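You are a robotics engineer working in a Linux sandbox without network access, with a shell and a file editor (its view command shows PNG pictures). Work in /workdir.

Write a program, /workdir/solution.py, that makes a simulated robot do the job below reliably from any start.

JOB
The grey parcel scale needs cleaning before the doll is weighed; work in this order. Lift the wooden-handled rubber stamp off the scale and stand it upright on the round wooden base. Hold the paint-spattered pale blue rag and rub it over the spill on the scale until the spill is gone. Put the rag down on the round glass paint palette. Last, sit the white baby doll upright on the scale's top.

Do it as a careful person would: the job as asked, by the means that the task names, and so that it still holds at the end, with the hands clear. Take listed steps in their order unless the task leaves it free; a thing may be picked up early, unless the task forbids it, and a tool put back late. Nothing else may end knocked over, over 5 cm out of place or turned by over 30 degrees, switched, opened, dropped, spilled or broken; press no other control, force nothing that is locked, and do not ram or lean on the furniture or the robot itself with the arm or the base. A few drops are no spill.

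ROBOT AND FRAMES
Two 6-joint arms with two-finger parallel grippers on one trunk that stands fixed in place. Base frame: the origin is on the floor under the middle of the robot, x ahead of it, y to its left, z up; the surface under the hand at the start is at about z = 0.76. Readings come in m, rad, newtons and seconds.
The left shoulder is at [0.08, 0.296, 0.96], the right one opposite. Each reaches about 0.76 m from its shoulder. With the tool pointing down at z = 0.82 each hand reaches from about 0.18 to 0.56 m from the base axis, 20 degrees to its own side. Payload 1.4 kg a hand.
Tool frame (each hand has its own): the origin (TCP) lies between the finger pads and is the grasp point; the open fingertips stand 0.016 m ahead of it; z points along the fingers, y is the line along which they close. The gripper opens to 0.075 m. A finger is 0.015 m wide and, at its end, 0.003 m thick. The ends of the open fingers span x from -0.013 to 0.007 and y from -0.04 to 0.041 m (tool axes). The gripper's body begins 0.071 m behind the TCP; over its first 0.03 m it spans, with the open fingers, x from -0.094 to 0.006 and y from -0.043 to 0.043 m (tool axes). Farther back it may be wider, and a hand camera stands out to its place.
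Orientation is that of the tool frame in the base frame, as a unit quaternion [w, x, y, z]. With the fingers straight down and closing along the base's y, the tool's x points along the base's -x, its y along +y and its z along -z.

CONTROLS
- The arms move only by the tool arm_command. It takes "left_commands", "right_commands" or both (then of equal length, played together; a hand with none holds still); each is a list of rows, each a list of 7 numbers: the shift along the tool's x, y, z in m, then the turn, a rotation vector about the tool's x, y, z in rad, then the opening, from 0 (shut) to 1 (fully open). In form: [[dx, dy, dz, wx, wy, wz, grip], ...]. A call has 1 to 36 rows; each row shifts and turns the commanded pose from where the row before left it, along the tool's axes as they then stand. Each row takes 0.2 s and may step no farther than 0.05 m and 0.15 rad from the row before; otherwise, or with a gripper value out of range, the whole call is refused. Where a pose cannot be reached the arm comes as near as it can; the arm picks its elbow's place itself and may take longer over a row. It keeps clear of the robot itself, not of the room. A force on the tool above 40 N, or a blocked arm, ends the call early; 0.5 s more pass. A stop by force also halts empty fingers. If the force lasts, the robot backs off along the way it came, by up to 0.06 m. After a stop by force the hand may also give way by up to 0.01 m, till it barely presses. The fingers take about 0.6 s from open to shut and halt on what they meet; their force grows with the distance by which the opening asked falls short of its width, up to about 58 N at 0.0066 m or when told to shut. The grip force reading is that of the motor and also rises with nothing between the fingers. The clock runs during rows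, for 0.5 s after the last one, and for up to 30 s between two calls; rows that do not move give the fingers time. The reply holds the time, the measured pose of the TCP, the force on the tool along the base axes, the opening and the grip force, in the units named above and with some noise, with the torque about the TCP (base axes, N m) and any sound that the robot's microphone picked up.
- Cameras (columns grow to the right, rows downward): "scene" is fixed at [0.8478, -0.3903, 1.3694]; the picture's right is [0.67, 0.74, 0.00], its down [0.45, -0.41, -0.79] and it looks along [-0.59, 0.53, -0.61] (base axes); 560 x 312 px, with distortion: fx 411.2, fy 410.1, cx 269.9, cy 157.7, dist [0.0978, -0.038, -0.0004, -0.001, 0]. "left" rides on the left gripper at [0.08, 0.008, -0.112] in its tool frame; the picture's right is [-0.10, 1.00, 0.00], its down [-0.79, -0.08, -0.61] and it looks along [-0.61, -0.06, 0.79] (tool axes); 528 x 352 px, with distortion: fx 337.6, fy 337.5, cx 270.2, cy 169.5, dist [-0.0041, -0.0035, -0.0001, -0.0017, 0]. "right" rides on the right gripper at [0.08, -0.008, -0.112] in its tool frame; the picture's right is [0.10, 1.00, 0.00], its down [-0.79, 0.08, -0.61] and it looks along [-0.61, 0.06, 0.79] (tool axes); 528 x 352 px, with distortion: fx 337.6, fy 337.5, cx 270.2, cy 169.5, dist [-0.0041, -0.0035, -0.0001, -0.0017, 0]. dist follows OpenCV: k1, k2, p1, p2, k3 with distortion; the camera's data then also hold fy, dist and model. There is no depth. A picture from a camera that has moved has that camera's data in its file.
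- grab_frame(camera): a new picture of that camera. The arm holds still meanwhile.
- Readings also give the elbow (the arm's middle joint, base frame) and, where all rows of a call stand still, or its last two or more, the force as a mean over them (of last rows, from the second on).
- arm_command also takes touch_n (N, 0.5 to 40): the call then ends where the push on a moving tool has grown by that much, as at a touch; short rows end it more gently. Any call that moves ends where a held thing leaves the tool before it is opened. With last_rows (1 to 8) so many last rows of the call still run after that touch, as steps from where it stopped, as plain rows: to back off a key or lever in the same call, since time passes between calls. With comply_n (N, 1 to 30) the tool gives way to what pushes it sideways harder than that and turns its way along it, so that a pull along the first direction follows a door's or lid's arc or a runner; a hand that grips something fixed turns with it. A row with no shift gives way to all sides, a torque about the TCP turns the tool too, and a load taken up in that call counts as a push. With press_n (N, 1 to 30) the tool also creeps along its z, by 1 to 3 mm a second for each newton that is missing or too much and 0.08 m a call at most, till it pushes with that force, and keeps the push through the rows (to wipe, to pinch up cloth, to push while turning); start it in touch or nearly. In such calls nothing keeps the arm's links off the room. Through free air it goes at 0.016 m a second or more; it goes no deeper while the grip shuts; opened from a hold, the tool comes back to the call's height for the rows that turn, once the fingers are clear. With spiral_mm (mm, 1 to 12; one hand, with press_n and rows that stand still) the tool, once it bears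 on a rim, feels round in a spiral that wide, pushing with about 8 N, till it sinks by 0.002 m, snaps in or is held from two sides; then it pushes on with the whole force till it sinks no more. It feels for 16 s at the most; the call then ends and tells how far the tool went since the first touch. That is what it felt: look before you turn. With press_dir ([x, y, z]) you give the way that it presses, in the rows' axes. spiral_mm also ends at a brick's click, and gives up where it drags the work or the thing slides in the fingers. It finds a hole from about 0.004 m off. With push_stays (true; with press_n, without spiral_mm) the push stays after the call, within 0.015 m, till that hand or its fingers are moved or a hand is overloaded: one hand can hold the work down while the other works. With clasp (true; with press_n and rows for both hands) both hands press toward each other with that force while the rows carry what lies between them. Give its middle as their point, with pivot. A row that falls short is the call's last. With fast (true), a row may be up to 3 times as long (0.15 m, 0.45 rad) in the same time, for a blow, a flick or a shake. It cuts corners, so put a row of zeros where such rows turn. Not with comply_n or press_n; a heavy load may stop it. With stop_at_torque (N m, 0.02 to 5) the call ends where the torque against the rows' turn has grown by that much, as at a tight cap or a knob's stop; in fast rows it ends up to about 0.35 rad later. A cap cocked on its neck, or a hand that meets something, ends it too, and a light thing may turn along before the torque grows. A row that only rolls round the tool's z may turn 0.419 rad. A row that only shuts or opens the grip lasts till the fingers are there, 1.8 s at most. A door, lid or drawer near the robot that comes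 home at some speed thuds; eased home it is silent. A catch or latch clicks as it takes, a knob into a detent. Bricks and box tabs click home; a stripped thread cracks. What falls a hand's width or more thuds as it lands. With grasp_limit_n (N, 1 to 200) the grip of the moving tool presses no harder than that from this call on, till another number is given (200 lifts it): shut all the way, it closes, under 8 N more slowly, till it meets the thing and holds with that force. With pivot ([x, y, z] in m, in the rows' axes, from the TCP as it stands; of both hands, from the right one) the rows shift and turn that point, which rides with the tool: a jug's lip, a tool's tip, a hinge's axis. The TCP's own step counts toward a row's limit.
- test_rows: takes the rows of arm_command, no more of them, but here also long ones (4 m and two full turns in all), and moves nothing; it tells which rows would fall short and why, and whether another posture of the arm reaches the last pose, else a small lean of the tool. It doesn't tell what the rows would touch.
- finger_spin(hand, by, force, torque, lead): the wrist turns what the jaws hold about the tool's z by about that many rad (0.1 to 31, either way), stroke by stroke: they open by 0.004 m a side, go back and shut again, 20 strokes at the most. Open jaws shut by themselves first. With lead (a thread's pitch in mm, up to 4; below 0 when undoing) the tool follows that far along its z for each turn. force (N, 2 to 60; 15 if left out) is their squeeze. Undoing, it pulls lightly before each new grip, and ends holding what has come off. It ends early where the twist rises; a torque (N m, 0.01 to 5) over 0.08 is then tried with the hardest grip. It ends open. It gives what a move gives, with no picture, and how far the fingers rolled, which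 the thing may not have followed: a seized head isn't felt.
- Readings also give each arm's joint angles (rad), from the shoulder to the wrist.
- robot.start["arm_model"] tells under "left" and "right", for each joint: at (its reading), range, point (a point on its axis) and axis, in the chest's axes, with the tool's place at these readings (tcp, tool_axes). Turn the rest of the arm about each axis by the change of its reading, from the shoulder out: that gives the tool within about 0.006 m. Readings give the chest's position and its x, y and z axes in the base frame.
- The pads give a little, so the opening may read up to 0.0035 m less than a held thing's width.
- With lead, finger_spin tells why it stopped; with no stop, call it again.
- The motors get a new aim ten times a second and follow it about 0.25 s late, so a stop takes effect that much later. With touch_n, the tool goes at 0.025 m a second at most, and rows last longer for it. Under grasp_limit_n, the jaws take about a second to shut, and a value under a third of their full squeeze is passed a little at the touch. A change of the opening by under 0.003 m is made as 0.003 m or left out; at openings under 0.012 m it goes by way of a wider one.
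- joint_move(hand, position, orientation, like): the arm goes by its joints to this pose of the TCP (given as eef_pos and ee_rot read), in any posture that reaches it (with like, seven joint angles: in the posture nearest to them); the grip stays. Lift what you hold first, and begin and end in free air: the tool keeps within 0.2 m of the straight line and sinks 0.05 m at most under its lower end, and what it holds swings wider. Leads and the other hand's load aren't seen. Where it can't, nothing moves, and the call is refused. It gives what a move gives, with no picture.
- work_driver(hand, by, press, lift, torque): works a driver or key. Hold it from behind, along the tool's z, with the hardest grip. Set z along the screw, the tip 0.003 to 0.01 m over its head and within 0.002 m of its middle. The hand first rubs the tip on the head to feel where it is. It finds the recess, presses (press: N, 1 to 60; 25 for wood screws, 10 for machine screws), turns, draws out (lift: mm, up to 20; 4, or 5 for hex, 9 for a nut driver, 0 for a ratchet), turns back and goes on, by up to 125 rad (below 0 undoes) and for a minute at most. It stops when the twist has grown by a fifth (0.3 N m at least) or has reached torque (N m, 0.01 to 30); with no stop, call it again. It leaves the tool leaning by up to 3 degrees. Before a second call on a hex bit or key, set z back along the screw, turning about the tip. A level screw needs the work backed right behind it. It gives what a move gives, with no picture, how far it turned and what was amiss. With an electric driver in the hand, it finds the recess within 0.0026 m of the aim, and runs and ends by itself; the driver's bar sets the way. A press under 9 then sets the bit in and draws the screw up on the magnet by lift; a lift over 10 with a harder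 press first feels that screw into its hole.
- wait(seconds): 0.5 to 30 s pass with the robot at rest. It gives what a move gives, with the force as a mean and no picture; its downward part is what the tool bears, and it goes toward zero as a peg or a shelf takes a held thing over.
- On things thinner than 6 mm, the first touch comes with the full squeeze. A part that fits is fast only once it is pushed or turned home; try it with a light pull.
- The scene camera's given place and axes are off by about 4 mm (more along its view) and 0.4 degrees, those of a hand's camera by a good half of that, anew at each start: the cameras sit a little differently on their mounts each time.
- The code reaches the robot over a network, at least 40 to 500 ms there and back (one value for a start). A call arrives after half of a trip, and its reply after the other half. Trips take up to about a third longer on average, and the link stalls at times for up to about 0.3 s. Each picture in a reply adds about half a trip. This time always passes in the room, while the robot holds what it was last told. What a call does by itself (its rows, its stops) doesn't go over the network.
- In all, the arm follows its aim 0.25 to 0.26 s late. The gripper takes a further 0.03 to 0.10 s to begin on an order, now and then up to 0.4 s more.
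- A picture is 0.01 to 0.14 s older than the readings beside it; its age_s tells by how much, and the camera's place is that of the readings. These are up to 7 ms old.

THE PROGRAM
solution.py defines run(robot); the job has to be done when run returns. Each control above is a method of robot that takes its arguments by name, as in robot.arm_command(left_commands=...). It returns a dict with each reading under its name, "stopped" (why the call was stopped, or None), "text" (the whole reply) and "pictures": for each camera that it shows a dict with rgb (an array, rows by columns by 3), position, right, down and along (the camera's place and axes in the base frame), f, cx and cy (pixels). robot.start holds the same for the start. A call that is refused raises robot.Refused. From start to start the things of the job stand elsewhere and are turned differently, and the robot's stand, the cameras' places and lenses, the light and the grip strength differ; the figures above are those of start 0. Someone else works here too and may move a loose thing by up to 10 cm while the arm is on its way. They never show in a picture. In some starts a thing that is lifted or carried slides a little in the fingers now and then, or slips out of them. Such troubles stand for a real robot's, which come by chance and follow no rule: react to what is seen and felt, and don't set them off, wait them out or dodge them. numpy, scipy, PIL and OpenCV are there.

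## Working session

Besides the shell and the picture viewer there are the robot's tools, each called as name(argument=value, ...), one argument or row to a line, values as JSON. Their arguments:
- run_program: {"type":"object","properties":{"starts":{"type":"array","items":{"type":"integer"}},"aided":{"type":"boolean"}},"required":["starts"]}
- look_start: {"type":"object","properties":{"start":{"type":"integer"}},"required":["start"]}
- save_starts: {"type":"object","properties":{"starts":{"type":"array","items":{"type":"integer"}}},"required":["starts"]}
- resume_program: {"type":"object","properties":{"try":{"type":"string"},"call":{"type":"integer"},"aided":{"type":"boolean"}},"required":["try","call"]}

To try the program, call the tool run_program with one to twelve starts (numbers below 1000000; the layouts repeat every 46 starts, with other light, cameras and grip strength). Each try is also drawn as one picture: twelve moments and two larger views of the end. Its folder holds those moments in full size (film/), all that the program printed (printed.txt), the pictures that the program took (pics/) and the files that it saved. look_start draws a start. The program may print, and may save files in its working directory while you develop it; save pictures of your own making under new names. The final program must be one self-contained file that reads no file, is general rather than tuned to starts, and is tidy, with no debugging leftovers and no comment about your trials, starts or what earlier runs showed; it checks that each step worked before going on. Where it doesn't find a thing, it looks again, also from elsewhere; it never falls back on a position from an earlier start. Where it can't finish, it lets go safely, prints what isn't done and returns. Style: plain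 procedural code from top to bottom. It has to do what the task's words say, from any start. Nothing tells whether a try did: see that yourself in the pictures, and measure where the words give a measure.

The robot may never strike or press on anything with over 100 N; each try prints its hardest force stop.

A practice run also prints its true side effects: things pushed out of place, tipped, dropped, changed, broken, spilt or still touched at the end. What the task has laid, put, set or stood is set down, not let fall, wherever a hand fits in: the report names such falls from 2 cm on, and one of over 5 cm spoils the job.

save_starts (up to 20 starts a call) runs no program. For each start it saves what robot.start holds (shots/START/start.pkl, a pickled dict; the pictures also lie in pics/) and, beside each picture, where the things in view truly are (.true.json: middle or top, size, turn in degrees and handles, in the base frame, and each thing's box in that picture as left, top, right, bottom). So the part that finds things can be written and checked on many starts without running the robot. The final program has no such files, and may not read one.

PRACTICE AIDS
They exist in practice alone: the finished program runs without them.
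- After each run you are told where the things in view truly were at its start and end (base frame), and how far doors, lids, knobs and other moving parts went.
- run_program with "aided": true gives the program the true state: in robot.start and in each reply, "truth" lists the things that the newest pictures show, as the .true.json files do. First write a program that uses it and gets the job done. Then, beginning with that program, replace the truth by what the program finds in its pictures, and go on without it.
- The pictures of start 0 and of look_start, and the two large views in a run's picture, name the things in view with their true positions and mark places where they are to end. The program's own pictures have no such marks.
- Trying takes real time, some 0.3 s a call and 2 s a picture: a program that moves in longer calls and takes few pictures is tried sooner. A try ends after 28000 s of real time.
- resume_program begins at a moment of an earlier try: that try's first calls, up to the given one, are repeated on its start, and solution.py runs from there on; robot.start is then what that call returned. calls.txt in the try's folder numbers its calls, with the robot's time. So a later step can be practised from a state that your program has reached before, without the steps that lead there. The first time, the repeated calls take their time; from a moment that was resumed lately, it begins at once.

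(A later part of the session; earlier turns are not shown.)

run_program(
  starts=[462,923,4604,9205,46006,92007,460008,920009,470,931],
  aided=true,
)

```text
start 462: the program ran to its end; ended at 100 s after 62 calls; force stops 0; side effects: none; picture: runs/011_start462/film.png
truly, at the start (base frame, m): rubber stamp middle [0.433, 0.107, 0.817], turned -140.0 degrees; display base top [0.647, -0.09, 0.771], turned -123.0 degrees; paint rag middle [0.353, 0.358, 0.761], its own corners [[0.243, 0.451, 0.761], [0.258, 0.254, 0.761], [0.456, 0.268, 0.761], [0.441, 0.465, 0.761]], 100% lying open; glass lid palette middle [0.585, 0.366, 0.768], turned 14.0 degrees; baby doll middle [0.287, -0.089, 0.795], turned 123.0 degrees; parcel scale pan top [0.398, 0.12, 0.778], turned -90.0 degrees; doll head middle [0.285, -0.09, 0.86], turned to -0.0 degrees (shut 0.0, open 90.0); doll right arm middle [0.253, -0.07, 0.805], turned to -0.0 degrees (shut 0.0, open 60.0); doll left arm middle [0.291, -0.128, 0.805], turned to -0.0 degrees (shut 0.0, open 60.0); doll right leg middle [0.247, -0.085, 0.771], turned to 0.0 degrees (shut 0.0, open 80.0); doll left leg middle [0.275, -0.127, 0.771], turned to 0.0 degrees (shut 0.0, open 80.0); parcel scale tare button middle [0.294, 0.065, 0.779], slid to -0.0 (shut 0.0, open 0.002); parcel scale middle [0.38, 0.12, 0.769], turned -90.0 degrees; silicone finger cap middle [0.548, 0.507, 0.767], turned 161.0 degrees; silicone finger cap middle [0.6, 0.523, 0.767], turned -137.0 degrees; display base middle [0.647, -0.09, 0.766], turned -123.0 degrees
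truly, at the end (base frame, m): rubber stamp middle [0.433, 0.107, 0.817], turned -140.0 degrees; display base top [0.647, -0.09, 0.771], turned -123.0 degrees; paint rag middle [0.353, 0.358, 0.761], its own corners [[0.243, 0.451, 0.761], [0.258, 0.254, 0.761], [0.456, 0.268, 0.761], [0.441, 0.465, 0.761]], 100% lying open; glass lid palette middle [0.585, 0.366, 0.768], turned 14.0 degrees; baby doll middle [0.287, -0.089, 0.795], turned 123.0 degrees; parcel scale pan top [0.398, 0.12, 0.778], turned -90.0 degrees; doll left arm middle [0.291, -0.128, 0.805], turned to -0.0 degrees (shut 0.0, open 60.0); doll head middle [0.285, -0.09, 0.86], turned to -0.0 degrees (shut 0.0, open 90.0); doll left leg middle [0.275, -0.127, 0.771], turned to 0.0 degrees (shut 0.0, open 80.0); silicone finger cap middle [0.548, 0.507, 0.767], turned 161.0 degrees; doll right arm middle [0.253, -0.07, 0.805], turned to -0.0 degrees (shut 0.0, open 60.0); parcel scale middle [0.38, 0.12, 0.769], turned -90.0 degrees; doll right leg middle [0.247, -0.085, 0.771], turned to 0.0 degrees (shut 0.0, open 80.0); silicone finger cap middle [0.6, 0.523, 0.767], turned -137.0 degrees
truly, parts that move: doll head turns from 0 (shut) to 90 (open) degrees: -0 at the start, -0 to -0 on the way, -0 at the end; doll right arm turns from 0 (shut) to 60 (open) degrees: -0 at the start, -0 to -0 on the way, -0 at the end; doll left arm turns from 0 (shut) to 60 (open) degrees: -0 at the start, -0 to -0 on the way, -0 at the end; doll right leg turns from 0 (shut) to 80 (open) degrees: 0 at the start, 0 to 0 on the way, 0 at the end; doll left leg turns from 0 (shut) to 80 (open) degrees: 0 at the start, 0 to 0 on the way, 0 at the end; parcel scale tare button slides from 0 (shut) to 2 (open) mm: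 -0 at the start, -0 to -0 on the way, -0 at the end
Done: find the things
Not done: stand the stamp on the wooden base
Not done: wipe the spill off the scale
Not done: put the rag on the palette
Not done: sit the doll on the scale

start 923: the program ran to its end; ended at 278 s after 287 calls; force stops 0; side effects: none; picture: runs/011_start923/film.png
truly, at the start (base frame, m): rubber stamp middle [0.346, 0.081, 0.817], turned 130.0 degrees; display base top [0.458, -0.197, 0.771], turned 18.0 degrees; paint rag middle [0.253, 0.308, 0.761], its own corners [[0.143, 0.401, 0.761], [0.158, 0.204, 0.761], [0.356, 0.218, 0.761], [0.341, 0.415, 0.761]], 100% lying open; glass lid palette middle [0.502, 0.33, 0.768], turned -99.0 degrees; baby doll middle [0.303, -0.243, 0.795], turned 2.0 degrees; parcel scale pan top [0.298, 0.07, 0.778], turned -90.0 degrees; doll head middle [0.303, -0.241, 0.86], turned to 0.0 degrees (shut 0.0, open 90.0); doll right arm middle [0.337, -0.224, 0.805], turned to -0.0 degrees (shut 0.0, open 60.0); doll left arm middle [0.268, -0.226, 0.805], turned to -0.0 degrees (shut 0.0, open 60.0); doll right leg middle [0.327, -0.211, 0.771], turned to -0.0 degrees (shut 0.0, open 80.0); doll left leg middle [0.277, -0.213, 0.771], turned to -0.0 degrees (shut 0.0, open 80.0); parcel scale middle [0.28, 0.07, 0.769], turned -90.0 degrees; display base middle [0.458, -0.197, 0.766], turned 18.0 degrees; moss bag middle [0.529, 0.04, 0.77]; glue trimming middle [0.602, 0.138, 0.761], its own corners [[0.588, 0.15, 0.761], [0.603, 0.132, 0.761], [0.614, 0.13, 0.761], [0.616, 0.137, 0.761]], 100% lying open; silicone finger cap middle [0.448, 0.457, 0.767], turned 161.0 degrees
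truly, at the end (base frame, m): rubber stamp middle [0.365, 0.109, 0.817], turned 131.0 degrees; display base top [0.458, -0.197, 0.771], turned 18.0 degrees; paint rag middle [0.253, 0.308, 0.761], its own corners [[0.143, 0.401, 0.761], [0.158, 0.204, 0.761], [0.356, 0.218, 0.761], [0.341, 0.415, 0.761]], 100% lying open; glass lid palette middle [0.502, 0.33, 0.768], turned -99.0 degrees; baby doll middle [0.303, -0.243, 0.795], turned 2.0 degrees; parcel scale pan top [0.298, 0.07, 0.778], turned -90.0 degrees; doll head middle [0.303, -0.241, 0.86], turned to 0.0 degrees (shut 0.0, open 90.0); doll left arm middle [0.268, -0.226, 0.805], turned to -0.0 degrees (shut 0.0, open 60.0); doll right arm middle [0.337, -0.224, 0.805], turned to -0.0 degrees (shut 0.0, open 60.0); silicone finger cap middle [0.448, 0.457, 0.767], turned 161.0 degrees; doll left leg middle [0.277, -0.213, 0.771], turned to -0.0 degrees (shut 0.0, open 80.0); doll right leg middle [0.327, -0.211, 0.771], turned to -0.0 degrees (shut 0.0, open 80.0); silicone finger cap middle [0.5, 0.473, 0.767], turned -137.0 degrees; silicone finger cap middle [0.53, 0.551, 0.767], turned -161.0 degrees; display base middle [0.458, -0.197, 0.766], turned 18.0 degrees; glue gun trigger middle [0.563, 0.599, 0.777], turned to -0.0 degrees (shut 0.0, open 17.0)
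truly, parts that move: doll head turns from 0 (shut) to 90 (open) degrees: 0 at the start, 0 to 0 on the way, 0 at the end; doll right arm turns from 0 (shut) to 60 (open) degrees: -0 at the start, -0 to -0 on the way, -0 at the end; doll left arm turns from 0 (shut) to 60 (open) degrees: -0 at the start, -0 to -0 on the way, -0 at the end; doll right leg turns from 0 (shut) to 80 (open) degrees: -0 at the start, -0 to -0 on the way, -0 at the end; doll left leg turns from 0 (shut) to 80 (open) degrees: -0 at the start, -0 to -0 on the way, -0 at the end; parcel scale tare button slides from 0 (shut) to 2 (open) mm: -0 at the start, -0 to -0 on the way, -0 at the end; glue gun trigger turns from 0 (shut) to 17 (open) degrees: -0 at the start, -0 to -0 on the way, -0 at the end
Done: find the things
Not done: stand the stamp on the wooden base
Not done: wipe the spill off the scale
Not done: put the rag on the palette
Not done: sit the doll on the scale

start 4604: the program ran to its end; ended at 240 s after 179 calls; force stops 0; side effects: none; picture: runs/011_start4604/film.png
truly, at the start (base frame, m): rubber stamp middle [0.402, 0.082, 0.817], turned -90.0 degrees; display base top [0.454, -0.115, 0.771], turned -7.0 degrees; paint rag middle [0.303, 0.308, 0.761], its own corners [[0.193, 0.401, 0.761], [0.208, 0.204, 0.761], [0.406, 0.218, 0.761], [0.391, 0.415, 0.761]], 100% lying open; glass lid palette middle [0.542, 0.304, 0.768], turned 114.0 degrees; baby doll middle [0.216, -0.089, 0.795], turned -175.0 degrees; parcel scale pan top [0.348, 0.07, 0.778], turned -90.0 degrees; doll head middle [0.216, -0.091, 0.86], turned to -0.0 degrees (shut 0.0, open 90.0); doll left arm middle [0.252, -0.104, 0.805], turned to -0.0 degrees (shut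 0.0, open 60.0); doll right arm middle [0.183, -0.11, 0.805], turned to -0.0 degrees (shut 0.0, open 60.0); parcel scale tare button middle [0.244, 0.015, 0.779], slid to -0.0 (shut 0.0, open 0.002); doll left leg middle [0.244, -0.118, 0.771], turned to -0.0 degrees (shut 0.0, open 80.0); doll right leg middle [0.193, -0.122, 0.771], turned to -0.0 degrees (shut 0.0, open 80.0); parcel scale middle [0.33, 0.07, 0.769], turned -90.0 degrees; display base middle [0.454, -0.115, 0.766], turned -7.0 degrees; silicone finger cap middle [0.498, 0.458, 0.767], turned 161.0 degrees; moss bag middle [0.579, 0.04, 0.77]
truly, at the end (base frame, m): rubber stamp middle [0.446, -0.12, 0.811], turned -111.0 degrees; display base top [0.454, -0.115, 0.771], turned -7.0 degrees; paint rag middle [0.254, 0.416, 0.778], its own corners [[0.225, 0.386, 0.761], [0.243, 0.413, 0.761], [0.323, 0.451, 0.77], [0.271, 0.474, 0.763]], 26% lying open; glass lid palette middle [0.542, 0.304, 0.768], turned 114.0 degrees; baby doll middle [0.216, -0.089, 0.795], turned -175.0 degrees; parcel scale pan top [0.348, 0.07, 0.778], turned -90.0 degrees; silicone finger cap middle [0.498, 0.458, 0.767], turned 161.0 degrees; doll head middle [0.216, -0.091, 0.86], turned to -0.0 degrees (shut 0.0, open 90.0); doll right arm middle [0.183, -0.11, 0.805], turned to -0.0 degrees (shut 0.0, open 60.0); doll left arm middle [0.252, -0.104, 0.805], turned to -0.0 degrees (shut 0.0, open 60.0); silicone finger cap middle [0.55, 0.473, 0.767], turned -137.0 degrees; doll right leg middle [0.193, -0.122, 0.771], turned to -0.0 degrees (shut 0.0, open 80.0); doll left leg middle [0.244, -0.118, 0.771], turned to -0.0 degrees (shut 0.0, open 80.0); silicone finger cap middle [0.58, 0.551, 0.767], turned -161.0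 degrees; parcel scale middle [0.33, 0.07, 0.769], turned -90.0 degrees
truly, parts that move: doll head turns from 0 (shut) to 90 (open) degrees: -0 at the start, -0 to -0 on the way, -0 at the end; doll left arm turns from 0 (shut) to 60 (open) degrees: -0 at the start, -0 to -0 on the way, -0 at the end; doll right arm turns from 0 (shut) to 60 (open) degrees: -0 at the start, -0 to -0 on the way, -0 at the end; parcel scale tare button slides from 0 (shut) to 2 (open) mm: -0 at the start, -0 to -0 on the way, -0 at the end; doll left leg turns from 0 (shut) to 80 (open) degrees: -0 at the start, -0 to -0 on the way, -0 at the end; doll right leg turns from 0 (shut) to 80 (open) degrees: -0 at the start, -0 to -0 on the way, -0 at the end; glue gun trigger turns from 0 (shut) to 17 (open) degrees: -0 at the start, -0 to -0 on the way, -0 at the end
Done: find the things
Done: stand the stamp on the wooden base
Not done: wipe the spill off the scale
Not done: put the rag on the palette
Not done: sit the doll on the scale

start 9205: the program ran to its end; ended at 257 s after 172 calls; force stops 0; side effects: none; picture: runs/011_start9205/film.png
truly, at the start (base frame, m): rubber stamp middle [0.39, 0.117, 0.817], turned 79.0 degrees; display base top [0.568, -0.029, 0.771], turned -72.0 degrees; paint rag middle [0.303, 0.358, 0.761], its own corners [[0.193, 0.451, 0.761], [0.208, 0.254, 0.761], [0.406, 0.268, 0.761], [0.391, 0.465, 0.761]], 100% lying open; glass lid palette middle [0.527, 0.359, 0.768], turned -85.0 degrees; baby doll middle [0.365, -0.024, 0.795], turned -172.0 degrees; parcel scale pan top [0.348, 0.12, 0.778], turned -90.0 degrees; doll head middle [0.365, -0.026, 0.86], turned to 0.0 degrees (shut 0.0, open 90.0); doll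 right arm middle [0.333, -0.047, 0.805], turned to -0.0 degrees (shut 0.0, open 60.0); parcel scale tare button middle [0.244, 0.065, 0.779], slid to -0.0 (shut 0.0, open 0.002); doll right leg middle [0.344, -0.059, 0.771], turned to 0.0 degrees (shut 0.0, open 80.0); doll left arm middle [0.402, -0.037, 0.805], turned to -0.0 degrees (shut 0.0, open 60.0); doll left leg middle [0.395, -0.051, 0.771], turned to -0.0 degrees (shut 0.0, open 80.0); parcel scale middle [0.33, 0.12, 0.769], turned -90.0 degrees; silicone finger cap middle [0.498, 0.507, 0.767], turned 161.0 degrees; display base middle [0.568, -0.029, 0.766], turned -72.0 degrees; silicone finger cap middle [0.55, 0.523, 0.767], turned -137.0 degrees
truly, at the end (base frame, m): rubber stamp middle [0.566, -0.028, 0.811], turned 75.0 degrees; display base top [0.568, -0.029, 0.771], turned -72.0 degrees; paint rag middle [0.237, 0.449, 0.776], its own corners [[0.222, 0.446, 0.762], [0.182, 0.429, 0.761], [0.249, 0.489, 0.762], [0.287, 0.511, 0.761]], 25% lying open; glass lid palette middle [0.527, 0.359, 0.768], turned -85.0 degrees; baby doll middle [0.365, -0.024, 0.795], turned -172.0 degrees; parcel scale pan top [0.348, 0.12, 0.778], turned -90.0 degrees; silicone finger cap middle [0.498, 0.507, 0.767], turned 161.0 degrees; silicone finger cap middle [0.55, 0.523, 0.767], turned -137.0 degrees; parcel scale middle [0.33, 0.12, 0.769], turned -90.0 degrees; parcel scale tare button middle [0.244, 0.065, 0.779], slid to -0.0 (shut 0.0, open 0.002)
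truly, parts that move: doll head turns from 0 (shut) to 90 (open) degrees: 0 at the start, 0 to 0 on the way, 0 at the end; doll right arm turns from 0 (shut) to 60 (open) degrees: -0 at the start, -0 to -0 on the way, -0 at the end; parcel scale tare button slides from 0 (shut) to 2 (open) mm: -0 at the start, -0 to -0 on the way, -0 at the end; doll right leg turns from 0 (shut) to 80 (open) degrees: 0 at the start, 0 to 0 on the way, 0 at the end; doll left arm turns from 0 (shut) to 60 (open) degrees: -0 at the start, -0 to -0 on the way, -0 at the end; doll left leg turns from 0 (shut) to 80 (open) degrees: -0 at the start, -0 to -0 on the way, -0 at the end
Done: find the things
Done: stand the stamp on the wooden base
Not done: wipe the spill off the scale
Not done: put the rag on the palette
Not done: sit the doll on the scale

start 46006: the program ran to its end; ended at 527 s after 355 calls; force stops 0; side effects: none; picture: runs/011_start46006/film.png
truly, at the start (base frame, m): rubber stamp middle [0.334, 0.117, 0.817], turned 106.0 degrees; display base top [0.496, -0.093, 0.771], turned -20.0 degrees; paint rag middle [0.253, 0.358, 0.761], its own corners [[0.143, 0.451, 0.761], [0.158, 0.254, 0.761], [0.356, 0.268, 0.761], [0.341, 0.465, 0.761]], 100% lying open; glass lid palette middle [0.501, 0.324, 0.768], turned -178.0 degrees; baby doll middle [0.277, -0.239, 0.795], turned 71.0 degrees; parcel scale pan top [0.298, 0.12, 0.778], turned -90.0 degrees; doll right arm middle [0.271, -0.2, 0.805], turned to -0.0 degrees (shut 0.0, open 60.0); parcel scale tare button middle [0.194, 0.065, 0.779], slid to -0.0 (shut 0.0, open 0.002); doll head middle [0.275, -0.238, 0.86], turned to -0.0 degrees (shut 0.0, open 90.0); doll right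 leg middle [0.256, -0.205, 0.771], turned to 0.0 degrees (shut 0.0, open 80.0); parcel scale middle [0.28, 0.12, 0.769], turned -90.0 degrees; doll left leg middle [0.239, -0.253, 0.771], turned to 0.0 degrees (shut 0.0, open 80.0); silicone finger cap middle [0.448, 0.507, 0.767], turned 161.0 degrees; display base middle [0.496, -0.093, 0.766], turned -20.0 degrees; silicone finger cap middle [0.5, 0.523, 0.767], turned -137.0 degrees; glue trimming middle [0.602, 0.188, 0.761], its own corners [[0.588, 0.2, 0.761], [0.603, 0.182, 0.761], [0.614, 0.18, 0.761], [0.616, 0.187, 0.761]], 100% lying open
truly, at the end (base frame, m): rubber stamp middle [0.491, -0.093, 0.811], turned 76.0 degrees; display base top [0.496, -0.093, 0.771], turned -20.0 degrees; paint rag middle [0.486, 0.316, 0.787], its own corners [[0.451, 0.331, 0.773], [0.427, 0.349, 0.769], [0.525, 0.335, 0.777], [0.547, 0.342, 0.777]], 24% lying open; glass lid palette middle [0.501, 0.324, 0.768], turned -178.0 degrees; baby doll middle [0.298, 0.133, 0.813], turned 114.0 degrees; parcel scale pan top [0.298, 0.12, 0.778], turned -90.0 degrees; silicone finger cap middle [0.448, 0.507, 0.767], turned 161.0 degrees; doll right arm middle [0.267, 0.157, 0.823], turned to -0.0 degrees (shut 0.0, open 60.0); doll head middle [0.296, 0.132, 0.878], turned to 3.5 degrees (shut 0.0, open 90.0); doll right leg middle [0.259, 0.143, 0.789], turned to 0.0 degrees (shut 0.0, open 80.0); silicone finger cap middle [0.5, 0.523, 0.767], turned -137.0 degrees; parcel scale middle [0.28, 0.12, 0.769], turned -90.0 degrees; doll left arm middle [0.296, 0.094, 0.823], turned to -0.0 degrees (shut 0.0, open 60.0); doll left leg middle [0.28, 0.097, 0.789], turned to 0.0 degrees (shut 0.0, open 80.0); silicone finger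 cap middle [0.53, 0.601, 0.767], turned -161.0 degrees; glue gun trigger middle [0.563, 0.649, 0.777], turned to -0.0 degrees (shut 0.0, open 17.0)
truly, parts that move: doll right arm turns from 0 (shut) to 60 (open) degrees: -0 at the start, -0 to -0 on the way, -0 at the end; parcel scale tare button slides from 0 (shut) to 2 (open) mm: -0 at the start, -0 to -0 on the way, -0 at the end; doll head turns from 0 (shut) to 90 (open) degrees: -0 at the start, -0.1 to 3.5 on the way, 3.5 at the end; doll right leg turns from 0 (shut) to 80 (open) degrees: 0 at the start, 0 to 0 on the way, 0 at the end; doll left leg turns from 0 (shut) to 80 (open) degrees: 0 at the start, 0 to 0 on the way, 0 at the end; doll left arm turns from 0 (shut) to 60 (open) degrees: -0 at the start, -0 to -0 on the way, -0 at the end; glue gun trigger turns from 0 (shut) to 17 (open) degrees: -0 at the start, -0 to -0 on the way, -0 at the end
Done: find the things
Done: stand the stamp on the wooden base
Done: wipe the spill off the scale
Done: put the rag on the palette
Done: sit the doll on the scale

start 92007: the program ran to its end; ended at 246 s after 211 calls; force stops 0; side effects: none; picture: runs/011_start92007/film.png
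truly, at the start (base frame, m): rubber stamp middle [0.509, 0.059, 0.817], turned 3.0 degrees; display base top [0.555, -0.183, 0.771], turned -66.0 degrees; paint rag middle [0.403, 0.308, 0.761], its own corners [[0.293, 0.401, 0.761], [0.308, 0.204, 0.761], [0.506, 0.218, 0.761], [0.491, 0.415, 0.761]], 100% lying open; glass lid palette middle [0.641, 0.302, 0.768], turned 89.0 degrees; baby doll middle [0.325, -0.243, 0.795], turned -10.0 degrees; parcel scale pan top [0.448, 0.07, 0.778], turned -90.0 degrees; doll head middle [0.325, -0.241, 0.86], turned to 0.0 degrees (shut 0.0, open 90.0); doll left arm middle [0.294, -0.219, 0.805], turned to -0.0 degrees (shut 0.0, open 60.0); doll right arm middle [0.362, -0.231, 0.805], turned to -0.0 degrees (shut 0.0, open 60.0); doll left leg middle [0.305, -0.208, 0.771], turned to -0.0 degrees (shut 0.0, open 80.0); doll right leg middle [0.355, -0.217, 0.771], turned to 0.0 degrees (shut 0.0, open 80.0); parcel scale tare button middle [0.344, 0.015, 0.779], slid to -0.0 (shut 0.0, open 0.002); parcel scale middle [0.43, 0.07, 0.769], turned -90.0 degrees; display base middle [0.555, -0.183, 0.766], turned -66.0 degrees; moss bag middle [0.679, 0.04, 0.77]
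truly, at the end (base frame, m): rubber stamp middle [0.545, -0.176, 0.811], turned -22.0 degrees; display base top [0.555, -0.183, 0.771], turned -66.0 degrees; paint rag middle [0.638, 0.321, 0.789], its own corners [[0.619, 0.33, 0.777], [0.615, 0.332, 0.774], [0.678, 0.3, 0.776], [0.701, 0.328, 0.789]], 21% lying open; glass lid palette middle [0.641, 0.302, 0.768], turned 89.0 degrees; baby doll middle [0.45, 0.059, 0.813], turned 28.0 degrees; silicone finger cap middle [0.598, 0.457, 0.767], turned 161.0 degrees
truly, parts that move: doll head turns from 0 (shut) to 90 (open) degrees: 0 at the start, -3 to 0 on the way, -3 at the end; doll left arm turns from 0 (shut) to 60 (open) degrees: -0 at the start, -0 to -0 on the way, -0 at the end; doll right arm turns from 0 (shut) to 60 (open) degrees: -0 at the start, -0 to -0 on the way, -0 at the end; doll left leg turns from 0 (shut) to 80 (open) degrees: -0 at the start, -0 to -0 on the way, 0 at the end; doll right leg turns from 0 (shut) to 80 (open) degrees: 0 at the start, 0 to 0 on the way, 0 at the end; parcel scale tare button slides from 0 (shut) to 2 (open) mm: -0 at the start, -0 to -0 on the way, -0 at the end; glue gun trigger turns from 0 (shut) to 17 (open) degrees: -0 at the start, -0 to -0 on the way, -0 at the end
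Done: find the things
Done: stand the stamp on the wooden base
Done: wipe the spill off the scale
Done: put the rag on the palette
Done: sit the doll on the scale

start 460008: the program ran to its end; ended at 232 s after 178 calls; force stops 0; side effects: none; picture: runs/011_start460008/film.png
truly, at the start (base frame, m): rubber stamp middle [0.416, 0.079, 0.817], turned 15.0 degrees; display base top [0.459, -0.21, 0.771], turned 145.0 degrees; paint rag middle [0.303, 0.308, 0.761], its own corners [[0.193, 0.401, 0.761], [0.208, 0.204, 0.761], [0.406, 0.218, 0.761], [0.391, 0.415, 0.761]], 100% lying open; glass lid palette middle [0.543, 0.276, 0.768], turned 172.0 degrees; baby doll middle [0.25, -0.112, 0.795], turned 6.0 degrees; parcel scale pan top [0.348, 0.07, 0.778], turned -90.0 degrees; doll head middle [0.25, -0.11, 0.86], turned to -0.0 degrees (shut 0.0, open 90.0); doll right arm middle [0.283, -0.09, 0.805], turned to -0.0 degrees (shut 0.0, open 60.0); doll left arm middle [0.214, -0.097, 0.805], turned to -0.0 degrees (shut 0.0, open 60.0); doll right leg middle [0.272, -0.079, 0.771], turned to 0.0 degrees (shut 0.0, open 80.0); doll left leg middle [0.221, -0.084, 0.771], turned to -0.0 degrees (shut 0.0, open 80.0); parcel scale tare button middle [0.244, 0.015, 0.779], slid to -0.0 (shut 0.0, open 0.002); parcel scale middle [0.33, 0.07, 0.769], turned -90.0 degrees; display base middle [0.459, -0.21, 0.766], turned 145.0 degrees; silicone finger cap middle [0.498, 0.457, 0.767], turned 161.0 degrees; moss bag middle [0.579, 0.04, 0.77]
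truly, at the end (base frame, m): rubber stamp middle [0.458, -0.209, 0.811], turned -19.0 degrees; display base top [0.459, -0.21, 0.771], turned 145.0 degrees; paint rag middle [0.53, 0.303, 0.787], its own corners [[0.483, 0.291, 0.772], [0.496, 0.28, 0.774], [0.571, 0.295, 0.775], [0.613, 0.329, 0.766]], 21% lying open; glass lid palette middle [0.543, 0.276, 0.768], turned 172.0 degrees; baby doll middle [0.344, 0.073, 0.813], turned 14.0 degrees; silicone finger cap middle [0.498, 0.457, 0.767], turned 161.0 degrees; silicone finger cap middle [0.55, 0.473, 0.767], turned -137.0 degrees; doll head middle [0.343, 0.075, 0.878], turned to 0.0 degrees (shut 0.0, open 90.0); doll left arm middle [0.306, 0.083, 0.823], turned to -0.0 degrees (shut 0.0, open 60.0); doll left leg middle [0.311, 0.097, 0.789], turned to 0.0 degrees (shut 0.0, open 80.0); doll right arm middle [0.373, 0.1, 0.823], turned to -0.0 degrees (shut 0.0, open 60.0); display base middle [0.459, -0.21, 0.766], turned 145.0 degrees; doll right leg middle [0.361, 0.11, 0.789], turned to -0.0 degrees (shut 0.0, open 80.0); silicone finger cap middle [0.58, 0.551, 0.767], turned -161.0 degrees; parcel scale middle [0.33, 0.07, 0.769], turned -90.0 degrees
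truly, parts that move: doll head turns from 0 (shut) to 90 (open) degrees: -0 at the start, -0 to -0 on the way, 0 at the end; doll right arm turns from 0 (shut) to 60 (open) degrees: -0 at the start, -0 to -0 on the way, -0 at the end; doll left arm turns from 0 (shut) to 60 (open) degrees: -0 at the start, -0 to -0 on the way, -0 at the end; doll right leg turns from 0 (shut) to 80 (open) degrees: 0 at the start, 0 to 0 on the way, -0 at the end; doll left leg turns from 0 (shut) to 80 (open) degrees: -0 at the start, -0 to -0 on the way, 0 at the end; parcel scale tare button slides from 0 (shut) to 2 (open) mm: -0 at the start, -0 to -0 on the way, -0 at the end; glue gun trigger turns from 0 (shut) to 17 (open) degrees: -0 at the start, -0 to -0 on the way, -0 at the end
Done: find the things
Done: stand the stamp on the wooden base
Done: wipe the spill off the scale
Done: put the rag on the palette
Done: sit the doll on the scale

start 920009: the program ran to its end; ended at 304 s after 217 calls; force stops 0; side effects: none; picture: runs/011_start920009/film.png
truly, at the start (base frame, m): rubber stamp middle [0.504, 0.086, 0.817], turned -64.0 degrees; display base top [0.644, -0.08, 0.771], turned -72.0 degrees; paint rag middle [0.403, 0.308, 0.761], its own corners [[0.293, 0.401, 0.761], [0.308, 0.204, 0.761], [0.506, 0.218, 0.761], [0.491, 0.415, 0.761]], 100% lying open; glass lid palette middle [0.653, 0.289, 0.768], turned 15.0 degrees; baby doll middle [0.304, -0.191, 0.795], turned 98.0 degrees; parcel scale pan top [0.448, 0.07, 0.778], turned -90.0 degrees; doll head middle [0.302, -0.191, 0.86], turned to -0.0 degrees (shut 0.0, open 90.0); doll right arm middle [0.281, -0.159, 0.805], turned to -0.0 degrees (shut 0.0, open 60.0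); parcel scale tare button middle [0.344, 0.015, 0.779], slid to -0.0 (shut 0.0, open 0.002); doll right leg middle [0.27, -0.17, 0.771], turned to 0.0 degrees (shut 0.0, open 80.0); parcel scale middle [0.43, 0.07, 0.769], turned -90.0 degrees; display base middle [0.644, -0.08, 0.766], turned -72.0 degrees; silicone finger cap middle [0.598, 0.458, 0.767], turned 161.0 degrees; moss bag middle [0.679, 0.04, 0.77]; silicone finger cap middle [0.65, 0.473, 0.767], turned -137.0 degrees
truly, at the end (base frame, m): rubber stamp middle [0.648, -0.076, 0.811], turned -84.0 degrees; display base top [0.644, -0.08, 0.771], turned -72.0 degrees; paint rag middle [0.655, 0.32, 0.786], its own corners [[0.611, 0.322, 0.773], [0.623, 0.269, 0.775], [0.69, 0.306, 0.774], [0.729, 0.347, 0.761]], 23% lying open; glass lid palette middle [0.653, 0.289, 0.768], turned 15.0 degrees; baby doll middle [0.451, 0.075, 0.813], turned 120.0 degrees; parcel scale pan top [0.448, 0.07, 0.778], turned -90.0 degrees; doll right arm middle [0.418, 0.096, 0.823], turned to -0.0 degrees (shut 0.0, open 60.0); silicone finger cap middle [0.598, 0.458, 0.767], turned 161.0 degrees; doll head middle [0.449, 0.074, 0.878], turned to -1.9 degrees (shut 0.0, open 90.0); doll right leg middle [0.411, 0.081, 0.789], turned to 0.0 degrees (shut 0.0, open 80.0)
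truly, parts that move: doll head turns from 0 (shut) to 90 (open) degrees: -0 at the start, -1.9 to -0 on the way, -1.9 at the end; doll right arm turns from 0 (shut) to 60 (open) degrees: -0 at the start, -0 to -0 on the way, -0 at the end; parcel scale tare button slides from 0 (shut) to 2 (open) mm: -0 at the start, -0 to -0 on the way, -0 at the end; doll right leg turns from 0 (shut) to 80 (open) degrees: 0 at the start, 0 to 0 on the way, 0 at the end; doll left leg turns from 0 (shut) to 80 (open) degrees: 0 at the start, 0 to 0 on the way, 0 at the end; doll left arm turns from 0 (shut) to 60 (open) degrees: -0 at the start, -0 to -0 on the way, -0 at the end; glue gun trigger turns from 0 (shut) to 17 (open) degrees: -0 at the start, -0 to -0 on the way, -0 at the end; glue gun stand turns from 70 (shut) to 0 (open) degrees: 0 at the start, 0 to 0 on the way, 0 at the end
Done: find the things
Done: stand the stamp on the wooden base
Done: wipe the spill off the scale
Done: put the rag on the palette
Done: sit the doll on the scale

start 470: the program ran to its end; ended at 318 s after 232 calls; force stops 0; side effects: none; picture: runs/011_start470/film.png
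truly, at the start (base frame, m): rubber stamp middle [0.359, 0.064, 0.817], turned 43.0 degrees; display base top [0.51, -0.117, 0.771], turned 166.0 degrees; paint rag middle [0.253, 0.308, 0.761], its own corners [[0.143, 0.401, 0.761], [0.158, 0.204, 0.761], [0.356, 0.218, 0.761], [0.341, 0.415, 0.761]], 100% lying open; glass lid palette middle [0.483, 0.3, 0.768], turned 165.0 degrees; baby doll middle [0.314, -0.293, 0.795], turned 46.0 degrees; parcel scale pan top [0.298, 0.07, 0.778], turned -90.0 degrees; doll right arm middle [0.325, -0.255, 0.805], turned to -0.0 degrees (shut 0.0, open 60.0); parcel scale middle [0.28, 0.07, 0.769], turned -90.0 degrees; parcel scale tare button middle [0.194, 0.015, 0.779], slid to -0.0 (shut 0.0, open 0.002); doll right leg middle [0.309, -0.253, 0.771], turned to -0.0 degrees (shut 0.0, open 80.0); display base middle [0.51, -0.117, 0.766], turned 166.0 degrees; doll left leg middle [0.274, -0.29, 0.771], turned to -0.0 degrees (shut 0.0, open 80.0); moss bag middle [0.529, 0.04, 0.77]; yarn comb middle [0.67, -0.09, 0.762], turned -82.0 degrees; spare glue stick middle [0.728, -0.035, 0.768], turned -95.0 degrees; spare glue stick middle [0.741, -0.035, 0.768], turned -95.0 degrees
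truly, at the end (base frame, m): rubber stamp middle [0.514, -0.115, 0.811], turned -20.0 degrees; display base top [0.51, -0.117, 0.771], turned 166.0 degrees; paint rag middle [0.478, 0.331, 0.782], its own corners [[0.404, 0.371, 0.766], [0.45, 0.325, 0.774], [0.51, 0.332, 0.775], [0.545, 0.369, 0.767]], 29% lying open; glass lid palette middle [0.483, 0.3, 0.768], turned 165.0 degrees; baby doll middle [0.299, 0.067, 0.813], turned 102.0 degrees; parcel scale pan top [0.298, 0.07, 0.778], turned -90.0 degrees; silicone finger cap middle [0.448, 0.457, 0.767], turned 161.0 degrees; silicone finger cap middle [0.5, 0.473, 0.767], turned -137.0 degrees; doll right arm middle [0.274, 0.097, 0.823], turned to -0.0 degrees (shut 0.0, open 60.0); doll head middle [0.297, 0.067, 0.878], turned to 0.0 degrees (shut 0.0, open 90.0); silicone finger cap middle [0.53, 0.551, 0.767], turned -161.0 degrees; doll right leg middle [0.263, 0.086, 0.789], turned to 0.0 degrees (shut 0.0, open 80.0); parcel scale middle [0.28, 0.07, 0.769], turned -90.0 degrees; glue gun trigger middle [0.563, 0.599, 0.777], turned to -0.0 degrees (shut 0.0, open 17.0); doll left leg middle [0.274, 0.036, 0.789], turned to 0.0 degrees (shut 0.0, open 80.0); hot glue gun middle [0.579, 0.592, 0.777], turned -30.0 degrees
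truly, parts that move: doll right arm turns from 0 (shut) to 60 (open) degrees: -0 at the start, -0 to -0 on the way, -0 at the end; parcel scale tare button slides from 0 (shut) to 2 (open) mm: -0 at the start, -0 to -0 on the way, -0 at the end; doll right leg turns from 0 (shut) to 80 (open) degrees: -0 at the start, -0 to -0 on the way, 0 at the end; doll left leg turns from 0 (shut) to 80 (open) degrees: -0 at the start, -0 to -0 on the way, 0 at the end; doll head turns from 0 (shut) to 90 (open) degrees: -0 at the start, -0 to -0 on the way, 0 at the end; doll left arm turns from 0 (shut) to 60 (open) degrees: -0 at the start, -0 to -0 on the way, -0 at the end; glue gun trigger turns from 0 (shut) to 17 (open) degrees: -0 at the start, -0 to -0 on the way, -0 at the end; glue gun switch slides from 0 (shut) to 8 (open) mm: 8 at the start, 8 to 8 on the way, 8 at the end
Done: find the things
Done: stand the stamp on the wooden base
Done: wipe the spill off the scale
Done: put the rag on the palette
Done: sit the doll on the scale

start 931: the program ran to its end; ended at 370 s after 284 calls; force stops 0; side effects: none; picture: runs/011_start931/film.png
truly, at the start (base frame, m): rubber stamp middle [0.342, 0.062, 0.817], turned 57.0 degrees; display base top [0.498, -0.195, 0.771], turned -130.0 degrees; paint rag middle [0.253, 0.308, 0.761], its own corners [[0.143, 0.401, 0.761], [0.158, 0.204, 0.761], [0.356, 0.218, 0.761], [0.341, 0.415, 0.761]], 100% lying open; glass lid palette middle [0.515, 0.254, 0.768], turned 176.0 degrees; baby doll middle [0.269, -0.201, 0.795], turned 130.0 degrees; parcel scale pan top [0.298, 0.07, 0.778], turned -90.0 degrees; doll head middle [0.267, -0.202, 0.86], turned to 0.0 degrees (shut 0.0,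 open 90.0); parcel scale middle [0.28, 0.07, 0.769], turned -90.0 degrees; parcel scale tare button middle [0.194, 0.015, 0.779], slid to -0.0 (shut 0.0, open 0.002); doll left arm middle [0.277, -0.239, 0.805], turned to -0.0 degrees (shut 0.0, open 60.0); doll left leg middle [0.262, -0.241, 0.771], turned to 0.0 degrees (shut 0.0, open 80.0); moss bag middle [0.529, 0.04, 0.77]; display base middle [0.498, -0.195, 0.766], turned -130.0 degrees; glue trimming middle [0.602, 0.138, 0.761], its own corners [[0.588, 0.15, 0.761], [0.603, 0.132, 0.761], [0.614, 0.13, 0.761], [0.616, 0.137, 0.761]], 100% lying open; silicone finger cap middle [0.448, 0.457, 0.767], turned 161.0 degrees; silicone finger cap middle [0.5, 0.473, 0.767], turned -137.0 degrees
truly, at the end (base frame, m): rubber stamp middle [0.497, -0.201, 0.811], turned 20.0 degrees; display base top [0.498, -0.195, 0.771], turned -130.0 degrees; paint rag middle [0.505, 0.266, 0.788], its own corners [[0.463, 0.235, 0.774], [0.511, 0.246, 0.777], [0.552, 0.278, 0.774], [0.538, 0.276, 0.775]], 24% lying open; glass lid palette middle [0.515, 0.254, 0.768], turned 176.0 degrees; baby doll middle [0.285, 0.074, 0.813], turned 147.0 degrees; parcel scale pan top [0.298, 0.07, 0.778], turned -90.0 degrees; silicone finger cap middle [0.448, 0.457, 0.767], turned 161.0 degrees; silicone finger cap middle [0.5, 0.473, 0.767], turned -137.0 degrees; doll head middle [0.284, 0.072, 0.878], turned to -1.7 degrees (shut 0.0, open 90.0); silicone finger cap middle [0.53, 0.551, 0.767], turned -161.0 degrees; doll right arm middle [0.246, 0.078, 0.823], turned to -0.0 degrees (shut 0.0, open 60.0); doll right leg middle [0.246, 0.062, 0.789], turned to 0.0 degrees (shut 0.0, open 80.0); parcel scale middle [0.28, 0.07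, 0.769], turned -90.0 degrees; glue gun trigger middle [0.563, 0.599, 0.777], turned to -0.0 degrees (shut 0.0, open 17.0); doll left arm middle [0.304, 0.04, 0.823], turned to -0.0 degrees (shut 0.0, open 60.0); display base middle [0.498, -0.195, 0.766], turned -130.0 degrees
truly, parts that move: doll head turns from 0 (shut) to 90 (open) degrees: 0 at the start, -1.7 to 0 on the way, -1.7 at the end; parcel scale tare button slides from 0 (shut) to 2 (open) mm: -0 at the start, -0 to -0 on the way, -0 at the end; doll left arm turns from 0 (shut) to 60 (open) degrees: -0 at the start, -0 to -0 on the way, -0 at the end; doll left leg turns from 0 (shut) to 80 (open) degrees: 0 at the start, 0 to 0 on the way, 0 at the end; glue gun trigger turns from 0 (shut) to 17 (open) degrees: -0 at the start, -0 to -0 on the way, -0 at the end; loaded glue stick slides from 0 (shut) to 110 (open) mm: 0 at the start, 0 to 0 on the way, 0 at the end; doll right arm turns from 0 (shut) to 60 (open) degrees: -0 at the start, -0 to -0 on the way, -0 at the end; doll right leg turns from 0 (shut) to 80 (open) degrees: -0 at the start, -0 to -0 on the way, 0 at the end
Done: find the things
Done: stand the stamp on the wooden base
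Done: wipe the spill off the scale
Done: put the rag on the palette
Done: sit the doll on the scale
```

```bash
cd /workdir/runs; sed -n '1,200p' 011_start462/log.txt | cut -c1-170 | tail -42; echo ======; cut -c1-200 011_start923/log.txt | sed -n '18,62p'
```

```text
   6.6  > find scale left
  12.8   spot scale #1 left [0.384, 0.121, 0.772, 0.023] r [0.79] other None shift None err [4 1 3] 5.5s
  17.5   spot scale #2 left [0.382, 0.121, 0.771, 0.021] r [0.77] other None shift [-1  0 -1] err [2 1 2] 3.0s
  17.5  < find view 
  17.5 < calibrate True bias [ 1.  -0.6 -0. ] 0.0074
  17.5 > find palette left
  21.0  spot palette #3 left [0.574, 0.37, 0.773, 0.02] r [0.76] other 0.26 shift None err [-11   4   5] 0.4s
  24.0  spot palette #4 left [0.578, 0.372, 0.773, 0.031] r [0.67] other 0.07 shift [3 2 0] err [-7  6  5] 0.7s
  24.0 < find view 
  27.2 > calibrate right None
  27.2  > find scale right
  31.3   spot scale #5 right [0.379, 0.131, 0.783, 0.082] r [0.77] other 0.67 shift [-4 10  5] err [-1 11 14] 2.5s
  31.3  < find view 
  31.3 < calibrate True bias [-0.8 -0.1  0.1] -0.0050
  31.3 > find doll right
  36.7  MISS doll #6 right  r [] other 0.44 shift None err None 3.6s
  39.7  MISS doll #7 right  r [] other 0.2 shift None err None 1.6s
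  42.8  MISS doll #8 right  r [] other 0.35 shift None err None 2.0s
  45.9  MISS doll #9 right  r [] other 0.29 shift None err None 1.7s
  48.9  MISS doll #10 right  r [] other 0.27 shift None err None 0.8s
  53.5  MISS doll #11 right  r [] other 0.15 shift None err None 0.8s
  56.4  MISS doll #12 right  r [] other 0.59 shift None err None 1.1s
  60.1  spot doll #13 right [0.269, -0.094, 0.859, 0.607] r [0.63] other 0.47 shift [-409  225    0] err [-16  -4  -1] 0.7s
  63.9  spot doll #14 right [0.288, -0.078, 0.852, 0.086] r [0.74] other None shift [19 16 -7] err [ 3 12 -8] 0.8s
  63.9 < find view 
  63.9 > stand_on right stamp base 0.020
  63.9  > find base right
  67.5   MISS base #15 right  r [] other 0.31 shift None err None 0.6s
  69.9   MISS base #16 right  r [] other 0.38 shift None err None 0.1s
  72.4   MISS base #17 right  r [] other 0.0 shift None err None 0.0s
  74.5   MISS base #18 right  r [] other 0.29 shift None err None 0.2s
  77.1   MISS base #19 right  r [] other 0.13 shift None err None 0.2s
  79.7   MISS base #20 right  r [] other 0.23 shift None err None 0.4s
  84.0   MISS base #21 right  r [] other 0.04 shift None err None 0.1s
  86.2   MISS base #22 right  r [] other 0.04 shift None err None 0.1s
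  89.1   MISS base #23 right  r [] other 0.18 shift None err None 0.2s
  92.2   MISS base #24 right  r [] other 0.17 shift None err None 0.2s
  94.8   MISS base #25 right  r [] other 0.16 shift None err None 0.2s
  97.6   MISS base #26 right  r [] other 0.19 shift None err None 0.3s
  97.6  < find None 
  97.6 < stand_on False tcp [0.202, -0.359, 0.976] op 0.0749 0.1 Fz 3.3
 100.0 END
======
  22.8 < calibrate True bias [ 0.5 -1.3 -2.9] -0.0042
  22.8 > find doll right
  27.1  spot doll #4 right [0.304, -0.246, 0.853, 0.174] r [0.67] other None shift [ -4 -16  -7] err [ 1 -5 -7] 0.8s
  27.1 < find view 
  27.1 > stand_on right stamp base 0.020
  27.1  > find base right
  29.5   spot base #5 right [0.455, -0.207, 0.773, -0.051] r [0.82] other -0.04 shift [ -8 -21   1] err [ -3 -10   7] 0.8s
  29.5  < find view 
  29.5  > find stamp right
  31.6   spot stamp #6 right [0.351, 0.076, 0.838, -0.0] r [1.0] other 0.32 shift [48 11 -1] err [ 5 -5 -1] 0.7s
  33.1   spot stamp #7 right [0.355, 0.079, 0.832, 0.0] r [0.99] other None shift [ 4  4 -6] err [ 9 -2 -7] 1.2s
  33.1  < find view 
  33.1  > plan_carry right stamp base
  33.1  < plan_carry (0.279,<(3, 3)>) tcp [0.276, -0.02, 0.975] op 0.075 0.0 Fz -2.9
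  33.1  > grasp right stamp <(3, 3)>
  36.2   spot stamp #8 right [0.351, 0.08, 0.834, -0.0] r [0.99] other None shift [-4  0  2] err [ 5 -1 -5] 1.4s
  38.1   spot stamp #9 right [0.347, 0.079, 0.837, 0.0] r [1.03] other None shift [-4  0  3] err [ 1 -2 -2] 0.6s
  40.3   spot stamp #10 right [0.344, 0.079, 0.838, -0.0] r [1.01] other None shift [-3  0  1] err [-2 -2 -1] 0.7s
  44.4   spot stamp #11 right [0.345, 0.08, 0.838, -0.0] r [1.01] other None shift [1 0 0] err [-1 -1 -1] 0.7s
  48.1  < grasp True tcp [0.344, 0.079, 0.836] op 0.0301 26.4 Fz -0.3 rubber stamp:[0.346, 0.081, 0.817] tilt 0 baby doll:[0.303, -0.243, 0.795] tilt 0
  48.1  > carry_over right base 0.279 [-0.011, -0.001, 0.004]
  50.1   > look_past_load right base 0.279 0.861
  50.1   < look_past_load False tcp [0.343, 0.078, 0.862] op 0.0301 26.7 Fz -2.2
  50.1  < carry_over False tcp [0.343, 0.078, 0.862] op 0.0301 26.7 Fz -2.2 rubber stamp:[0.345, 0.081, 0.843] tilt 0 baby doll:[0.303, -0.243, 0.795] tilt 0
  51.8  > set_down right
  51.8   > feel_down right 0.801
  65.5   < feel_down True tcp [0.348, 0.085, 0.835] op 0.0301 26.7 Fz 6.5
  69.1  < set_down None tcp [0.333, 0.065, 0.884] op 0.0748 0.0 Fz -2.8 rubber stamp:[0.35, 0.088, 0.817] tilt 0 baby doll:[0.303, -0.243, 0.795] tilt 0
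  69.1  > stands_on right stamp base 0.020
  69.1   > find base right
  72.7    spot base #12 right [0.455, -0.206, 0.772, -0.078] r [0.83] other 0.0 shift [0 1 0] err [-3 -9  6] 0.2s
  72.7   < find view 
  72.7   MISS stamp #12 right  r [] other 0.41 shift None err None 0.4s
  72.7  < stands_on False tcp [0.376, -0.225, 0.977] op 0.0748 0.0 Fz 0.7
  72.7  > find base right
  74.3   spot base #13 right [0.455, -0.206, 0.772, -0.009] r [0.83] other 0.0 shift [ 0  0 -1] err [-3 -9  6] 0.2s
  74.3  < find view 
  74.3  > find stamp right
  76.8   spot stamp #14 right [0.359, 0.088, 0.831, -0.0] r [1.0] other None shift [11  3 -4] err [ 9  0 -8] 0.5s
  76.8  < find view 
  76.8  > plan_carry right stamp base
  76.8  < plan_carry (0.279,<(3, 3)>) tcp [0.267, -0.017, 0.98] op 0.0748 0.1 Fz -4.6
  76.8  > grasp right stamp <(3, 3)>
  79.9   spot stamp #15 right [0.355, 0.087, 0.834, -0.0] r [1.0] other None shift [-3 -1  3] err [ 5 -1 -5] 0.7s
  82.6   spot stamp #16 right [0.353, 0.088, 0.835, -0.0] r [1.04] other None shift [-3  1  0] err [ 3  0 -4] 0.6s
```

```bash
cd /workdir/runs; for s in 4604 9205; do echo == $s; sed -n '/> take_rag/,$p' 011_start$s/log.txt | cut -c1-200 | head -42; done
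```

```text
== 4604
  86.3 > take_rag left
  86.3  > find rag left
  88.3   spot rag #17 left [0.299, 0.316, 0.764, 0.035] r [0.58] other 0.33 shift [-3  7  1] err [-4  8  3] 0.3s
  88.3  < find view 
  91.2  spot rag #18 left [0.305, 0.313, 0.763, 0.045] r [0.64] other 0.32 shift [ 5 -3  0] err [2 5 2] 0.3s
  93.0  > has_moved rag
  93.0   spot rag #19 scene [0.297, 0.305, 0.762, 0.062] r [0.35] other 0.24 shift [-8 -9 -2] err [-6 -3  1] 0.2s
  93.0  < has_moved False 
  93.0  > feel_down left 0.750
 100.5  < feel_down True tcp [0.305, 0.315, 0.78] op 0.0597 0.2 Fz 16.0
 100.5  MOVED paint rag [0.303 0.308 0.761] -> [0.303 0.309 0.765] None None
 105.2 < take_rag True tcp [0.306, 0.318, 0.944] op 0.0063 32.2 Fz -2.2
 105.2 > rub left <(5614, 3)> 1
 105.2  > look_past_rag left scale
 107.2   spot scale #20 left [0.332, 0.07, 0.774, 0.008] r [0.82] other 0.38 shift [ 2  3 -5] err [2 0 5] 0.6s
 107.2  < look_past_rag True tcp [0.281, 0.241, 0.975] op 0.0021 54.9 Fz -2.2
 107.2 < rub None tcp [0.281, 0.241, 0.975] op 0.0021 54.9 Fz -2.2
 110.2 > inspect_scale right
 110.2  > find scale right
 113.9   spot scale #21 right [0.327, 0.068, 0.778, 0.001] r [0.86] other 0.21 shift [-5 -2  4] err [-3 -2  9] 0.5s
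 113.9  < find view 
 116.0  spot scale #22 right [0.33, 0.067, 0.779, -0.008] r [0.83] other 0.15 shift [ 3 -2  1] err [ 0 -3 10] 0.5s
 120.2 < inspect_scale <(5640, 3)> tcp [0.227, -0.446, 0.979] op 0.0747 0.0 Fz 0.9
 120.2 > rub left <(5640, 3)> 0
 120.2  > look_past_rag left scale
 122.6   spot scale #23 left [0.332, 0.07, 0.774, 0.009] r [0.81] other 0.36 shift [ 2  4 -5] err [2 0 5] 0.5s
 122.6  < look_past_rag True tcp [0.28, 0.241, 0.975] op 0.0021 55.2 Fz -1.7
 122.6 < rub None tcp [0.28, 0.241, 0.975] op 0.0021 55.2 Fz -1.7
 125.6 > inspect_scale right
 125.6  > find scale right
 129.3   spot scale #24 right [0.327, 0.068, 0.778, -0.002] r [0.86] other 0.2 shift [-5 -2  4] err [-3 -2  9] 0.5s
 129.3  < find view 
 131.3  spot scale #25 right [0.331, 0.067, 0.779, -0.008] r [0.84] other 0.23 shift [ 3 -1  1] err [ 1 -3 10] 0.5s
 135.5 < inspect_scale <(5631, 3)> tcp [0.228, -0.445, 0.98] op 0.0747 0.2 Fz 0.8
 135.5 > rub left <(5631, 3)> 1
 135.5  > look_past_rag left scale
 138.1   spot scale #26 left [0.332, 0.07, 0.774, 0.008] r [0.81] other 0.36 shift [ 2  3 -5] err [2 0 5] 0.5s
 138.1  < look_past_rag True tcp [0.282, 0.238, 0.974] op 0.0021 55.6 Fz -2.9
 138.1 < rub None tcp [0.282, 0.238, 0.974] op 0.0021 55.6 Fz -2.9
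 141.1 > inspect_scale right
 141.1  > find scale right
 144.7   spot scale #27 right [0.328, 0.068, 0.778, -0.001] r [0.85] other 0.2 shift [-4 -2  4] err [-2 -2  9] 0.5s
== 9205
  93.1 > take_rag left
  93.1  > find rag left
  94.8   spot rag #18 left [0.303, 0.359, 0.763, -0.002] r [0.45] other 0.36 shift [-1 -2  2] err [0 1 2] 0.3s
  94.8  < find view 
  98.1  spot rag #19 left [0.309, 0.365, 0.761, 0.02] r [0.48] other 0.29 shift [ 6  6 -2] err [6 7 0] 0.2s
 100.0  > has_moved rag
 100.0   spot rag #20 scene [0.304, 0.361, 0.762, 0.05] r [0.38] other 0.17 shift [-5 -3  0] err [1 3 1] 0.2s
 100.0  < has_moved False 
 100.0  > feel_down left 0.750
 108.7  < feel_down True tcp [0.312, 0.363, 0.779] op 0.0597 0.1 Fz 15.3
 108.7  MOVED paint rag [0.303 0.358 0.761] -> [0.305 0.357 0.766] None None
 117.2 < take_rag True tcp [0.31, 0.365, 0.943] op 0.0023 5.7 Fz -2.0
 117.2 > rub left <(5875, 3)> 1
 117.2  > look_past_rag left scale
 118.9   spot scale #21 left [0.327, 0.119, 0.779, 0.003] r [0.77] other 0.3 shift [-21  19  -3] err [-3 -1 10] 0.5s
 118.9  < look_past_rag True tcp [0.285, 0.264, 0.978] op 0.0023 6.1 Fz 0.4
 118.9 < rub None tcp [0.285, 0.264, 0.978] op 0.0023 6.1 Fz 0.4
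 121.8 > inspect_scale right
 121.8  > find scale right
 126.1   spot scale #22 right [0.347, 0.105, 0.777, -0.004] r [0.87] other 0.35 shift [ 20 -14  -1] err [ 17 -15   8] 0.5s
 126.1  < find view 
 128.2  spot scale #23 right [0.349, 0.1, 0.782, 6.274] r [0.85] other 0.25 shift [ 1 -5  4] err [ 19 -20  13] 0.5s
 132.4 < inspect_scale <(5782, 3)> tcp [0.225, -0.445, 0.979] op 0.0749 0.0 Fz 0.9
 132.4 > rub left <(5782, 3)> 0
 132.4  > look_past_rag left scale
 134.8   spot scale #24 left [0.327, 0.119, 0.778, 0.002] r [0.79] other 0.32 shift [-21  19  -4] err [-3 -1  9] 0.5s
 134.8  < look_past_rag True tcp [0.285, 0.267, 0.972] op 0.0023 6.1 Fz -2.2
 134.8 < rub None tcp [0.285, 0.267, 0.972] op 0.0023 6.1 Fz -2.2
 137.8 > inspect_scale right
 137.8  > find scale right
 142.1   spot scale #25 right [0.347, 0.105, 0.778, -0.003] r [0.86] other 0.33 shift [ 20 -14   0] err [ 17 -15   9] 0.5s
 142.1  < find view 
 144.2  spot scale #26 right [0.349, 0.101, 0.781, 6.273] r [0.86] other 0.29 shift [ 2 -4  3] err [ 19 -19  12] 0.5s
 148.6 < inspect_scale <(5716, 3)> tcp [0.226, -0.446, 0.982] op 0.0749 0.0 Fz 1.0
 148.6 > rub left <(5716, 3)> 1
 148.6  > look_past_rag left scale
 150.9   spot scale #27 left [0.328, 0.119, 0.778, 0.004] r [0.8] other 0.32 shift [-21  19  -3] err [-2 -1  9] 0.5s
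 150.9  < look_past_rag True tcp [0.28, 0.268, 0.973] op 0.0023 5.9 Fz -3.1
 150.9 < rub None tcp [0.28, 0.268, 0.973] op 0.0023 5.9 Fz -3.1
 153.9 > inspect_scale right
 153.9  > find scale right
 158.1   spot scale #28 right [0.347, 0.104, 0.778, -0.004] r [0.85] other 0.32 shift [ 20 -15   0] err [ 17 -16   9] 0.5s
```

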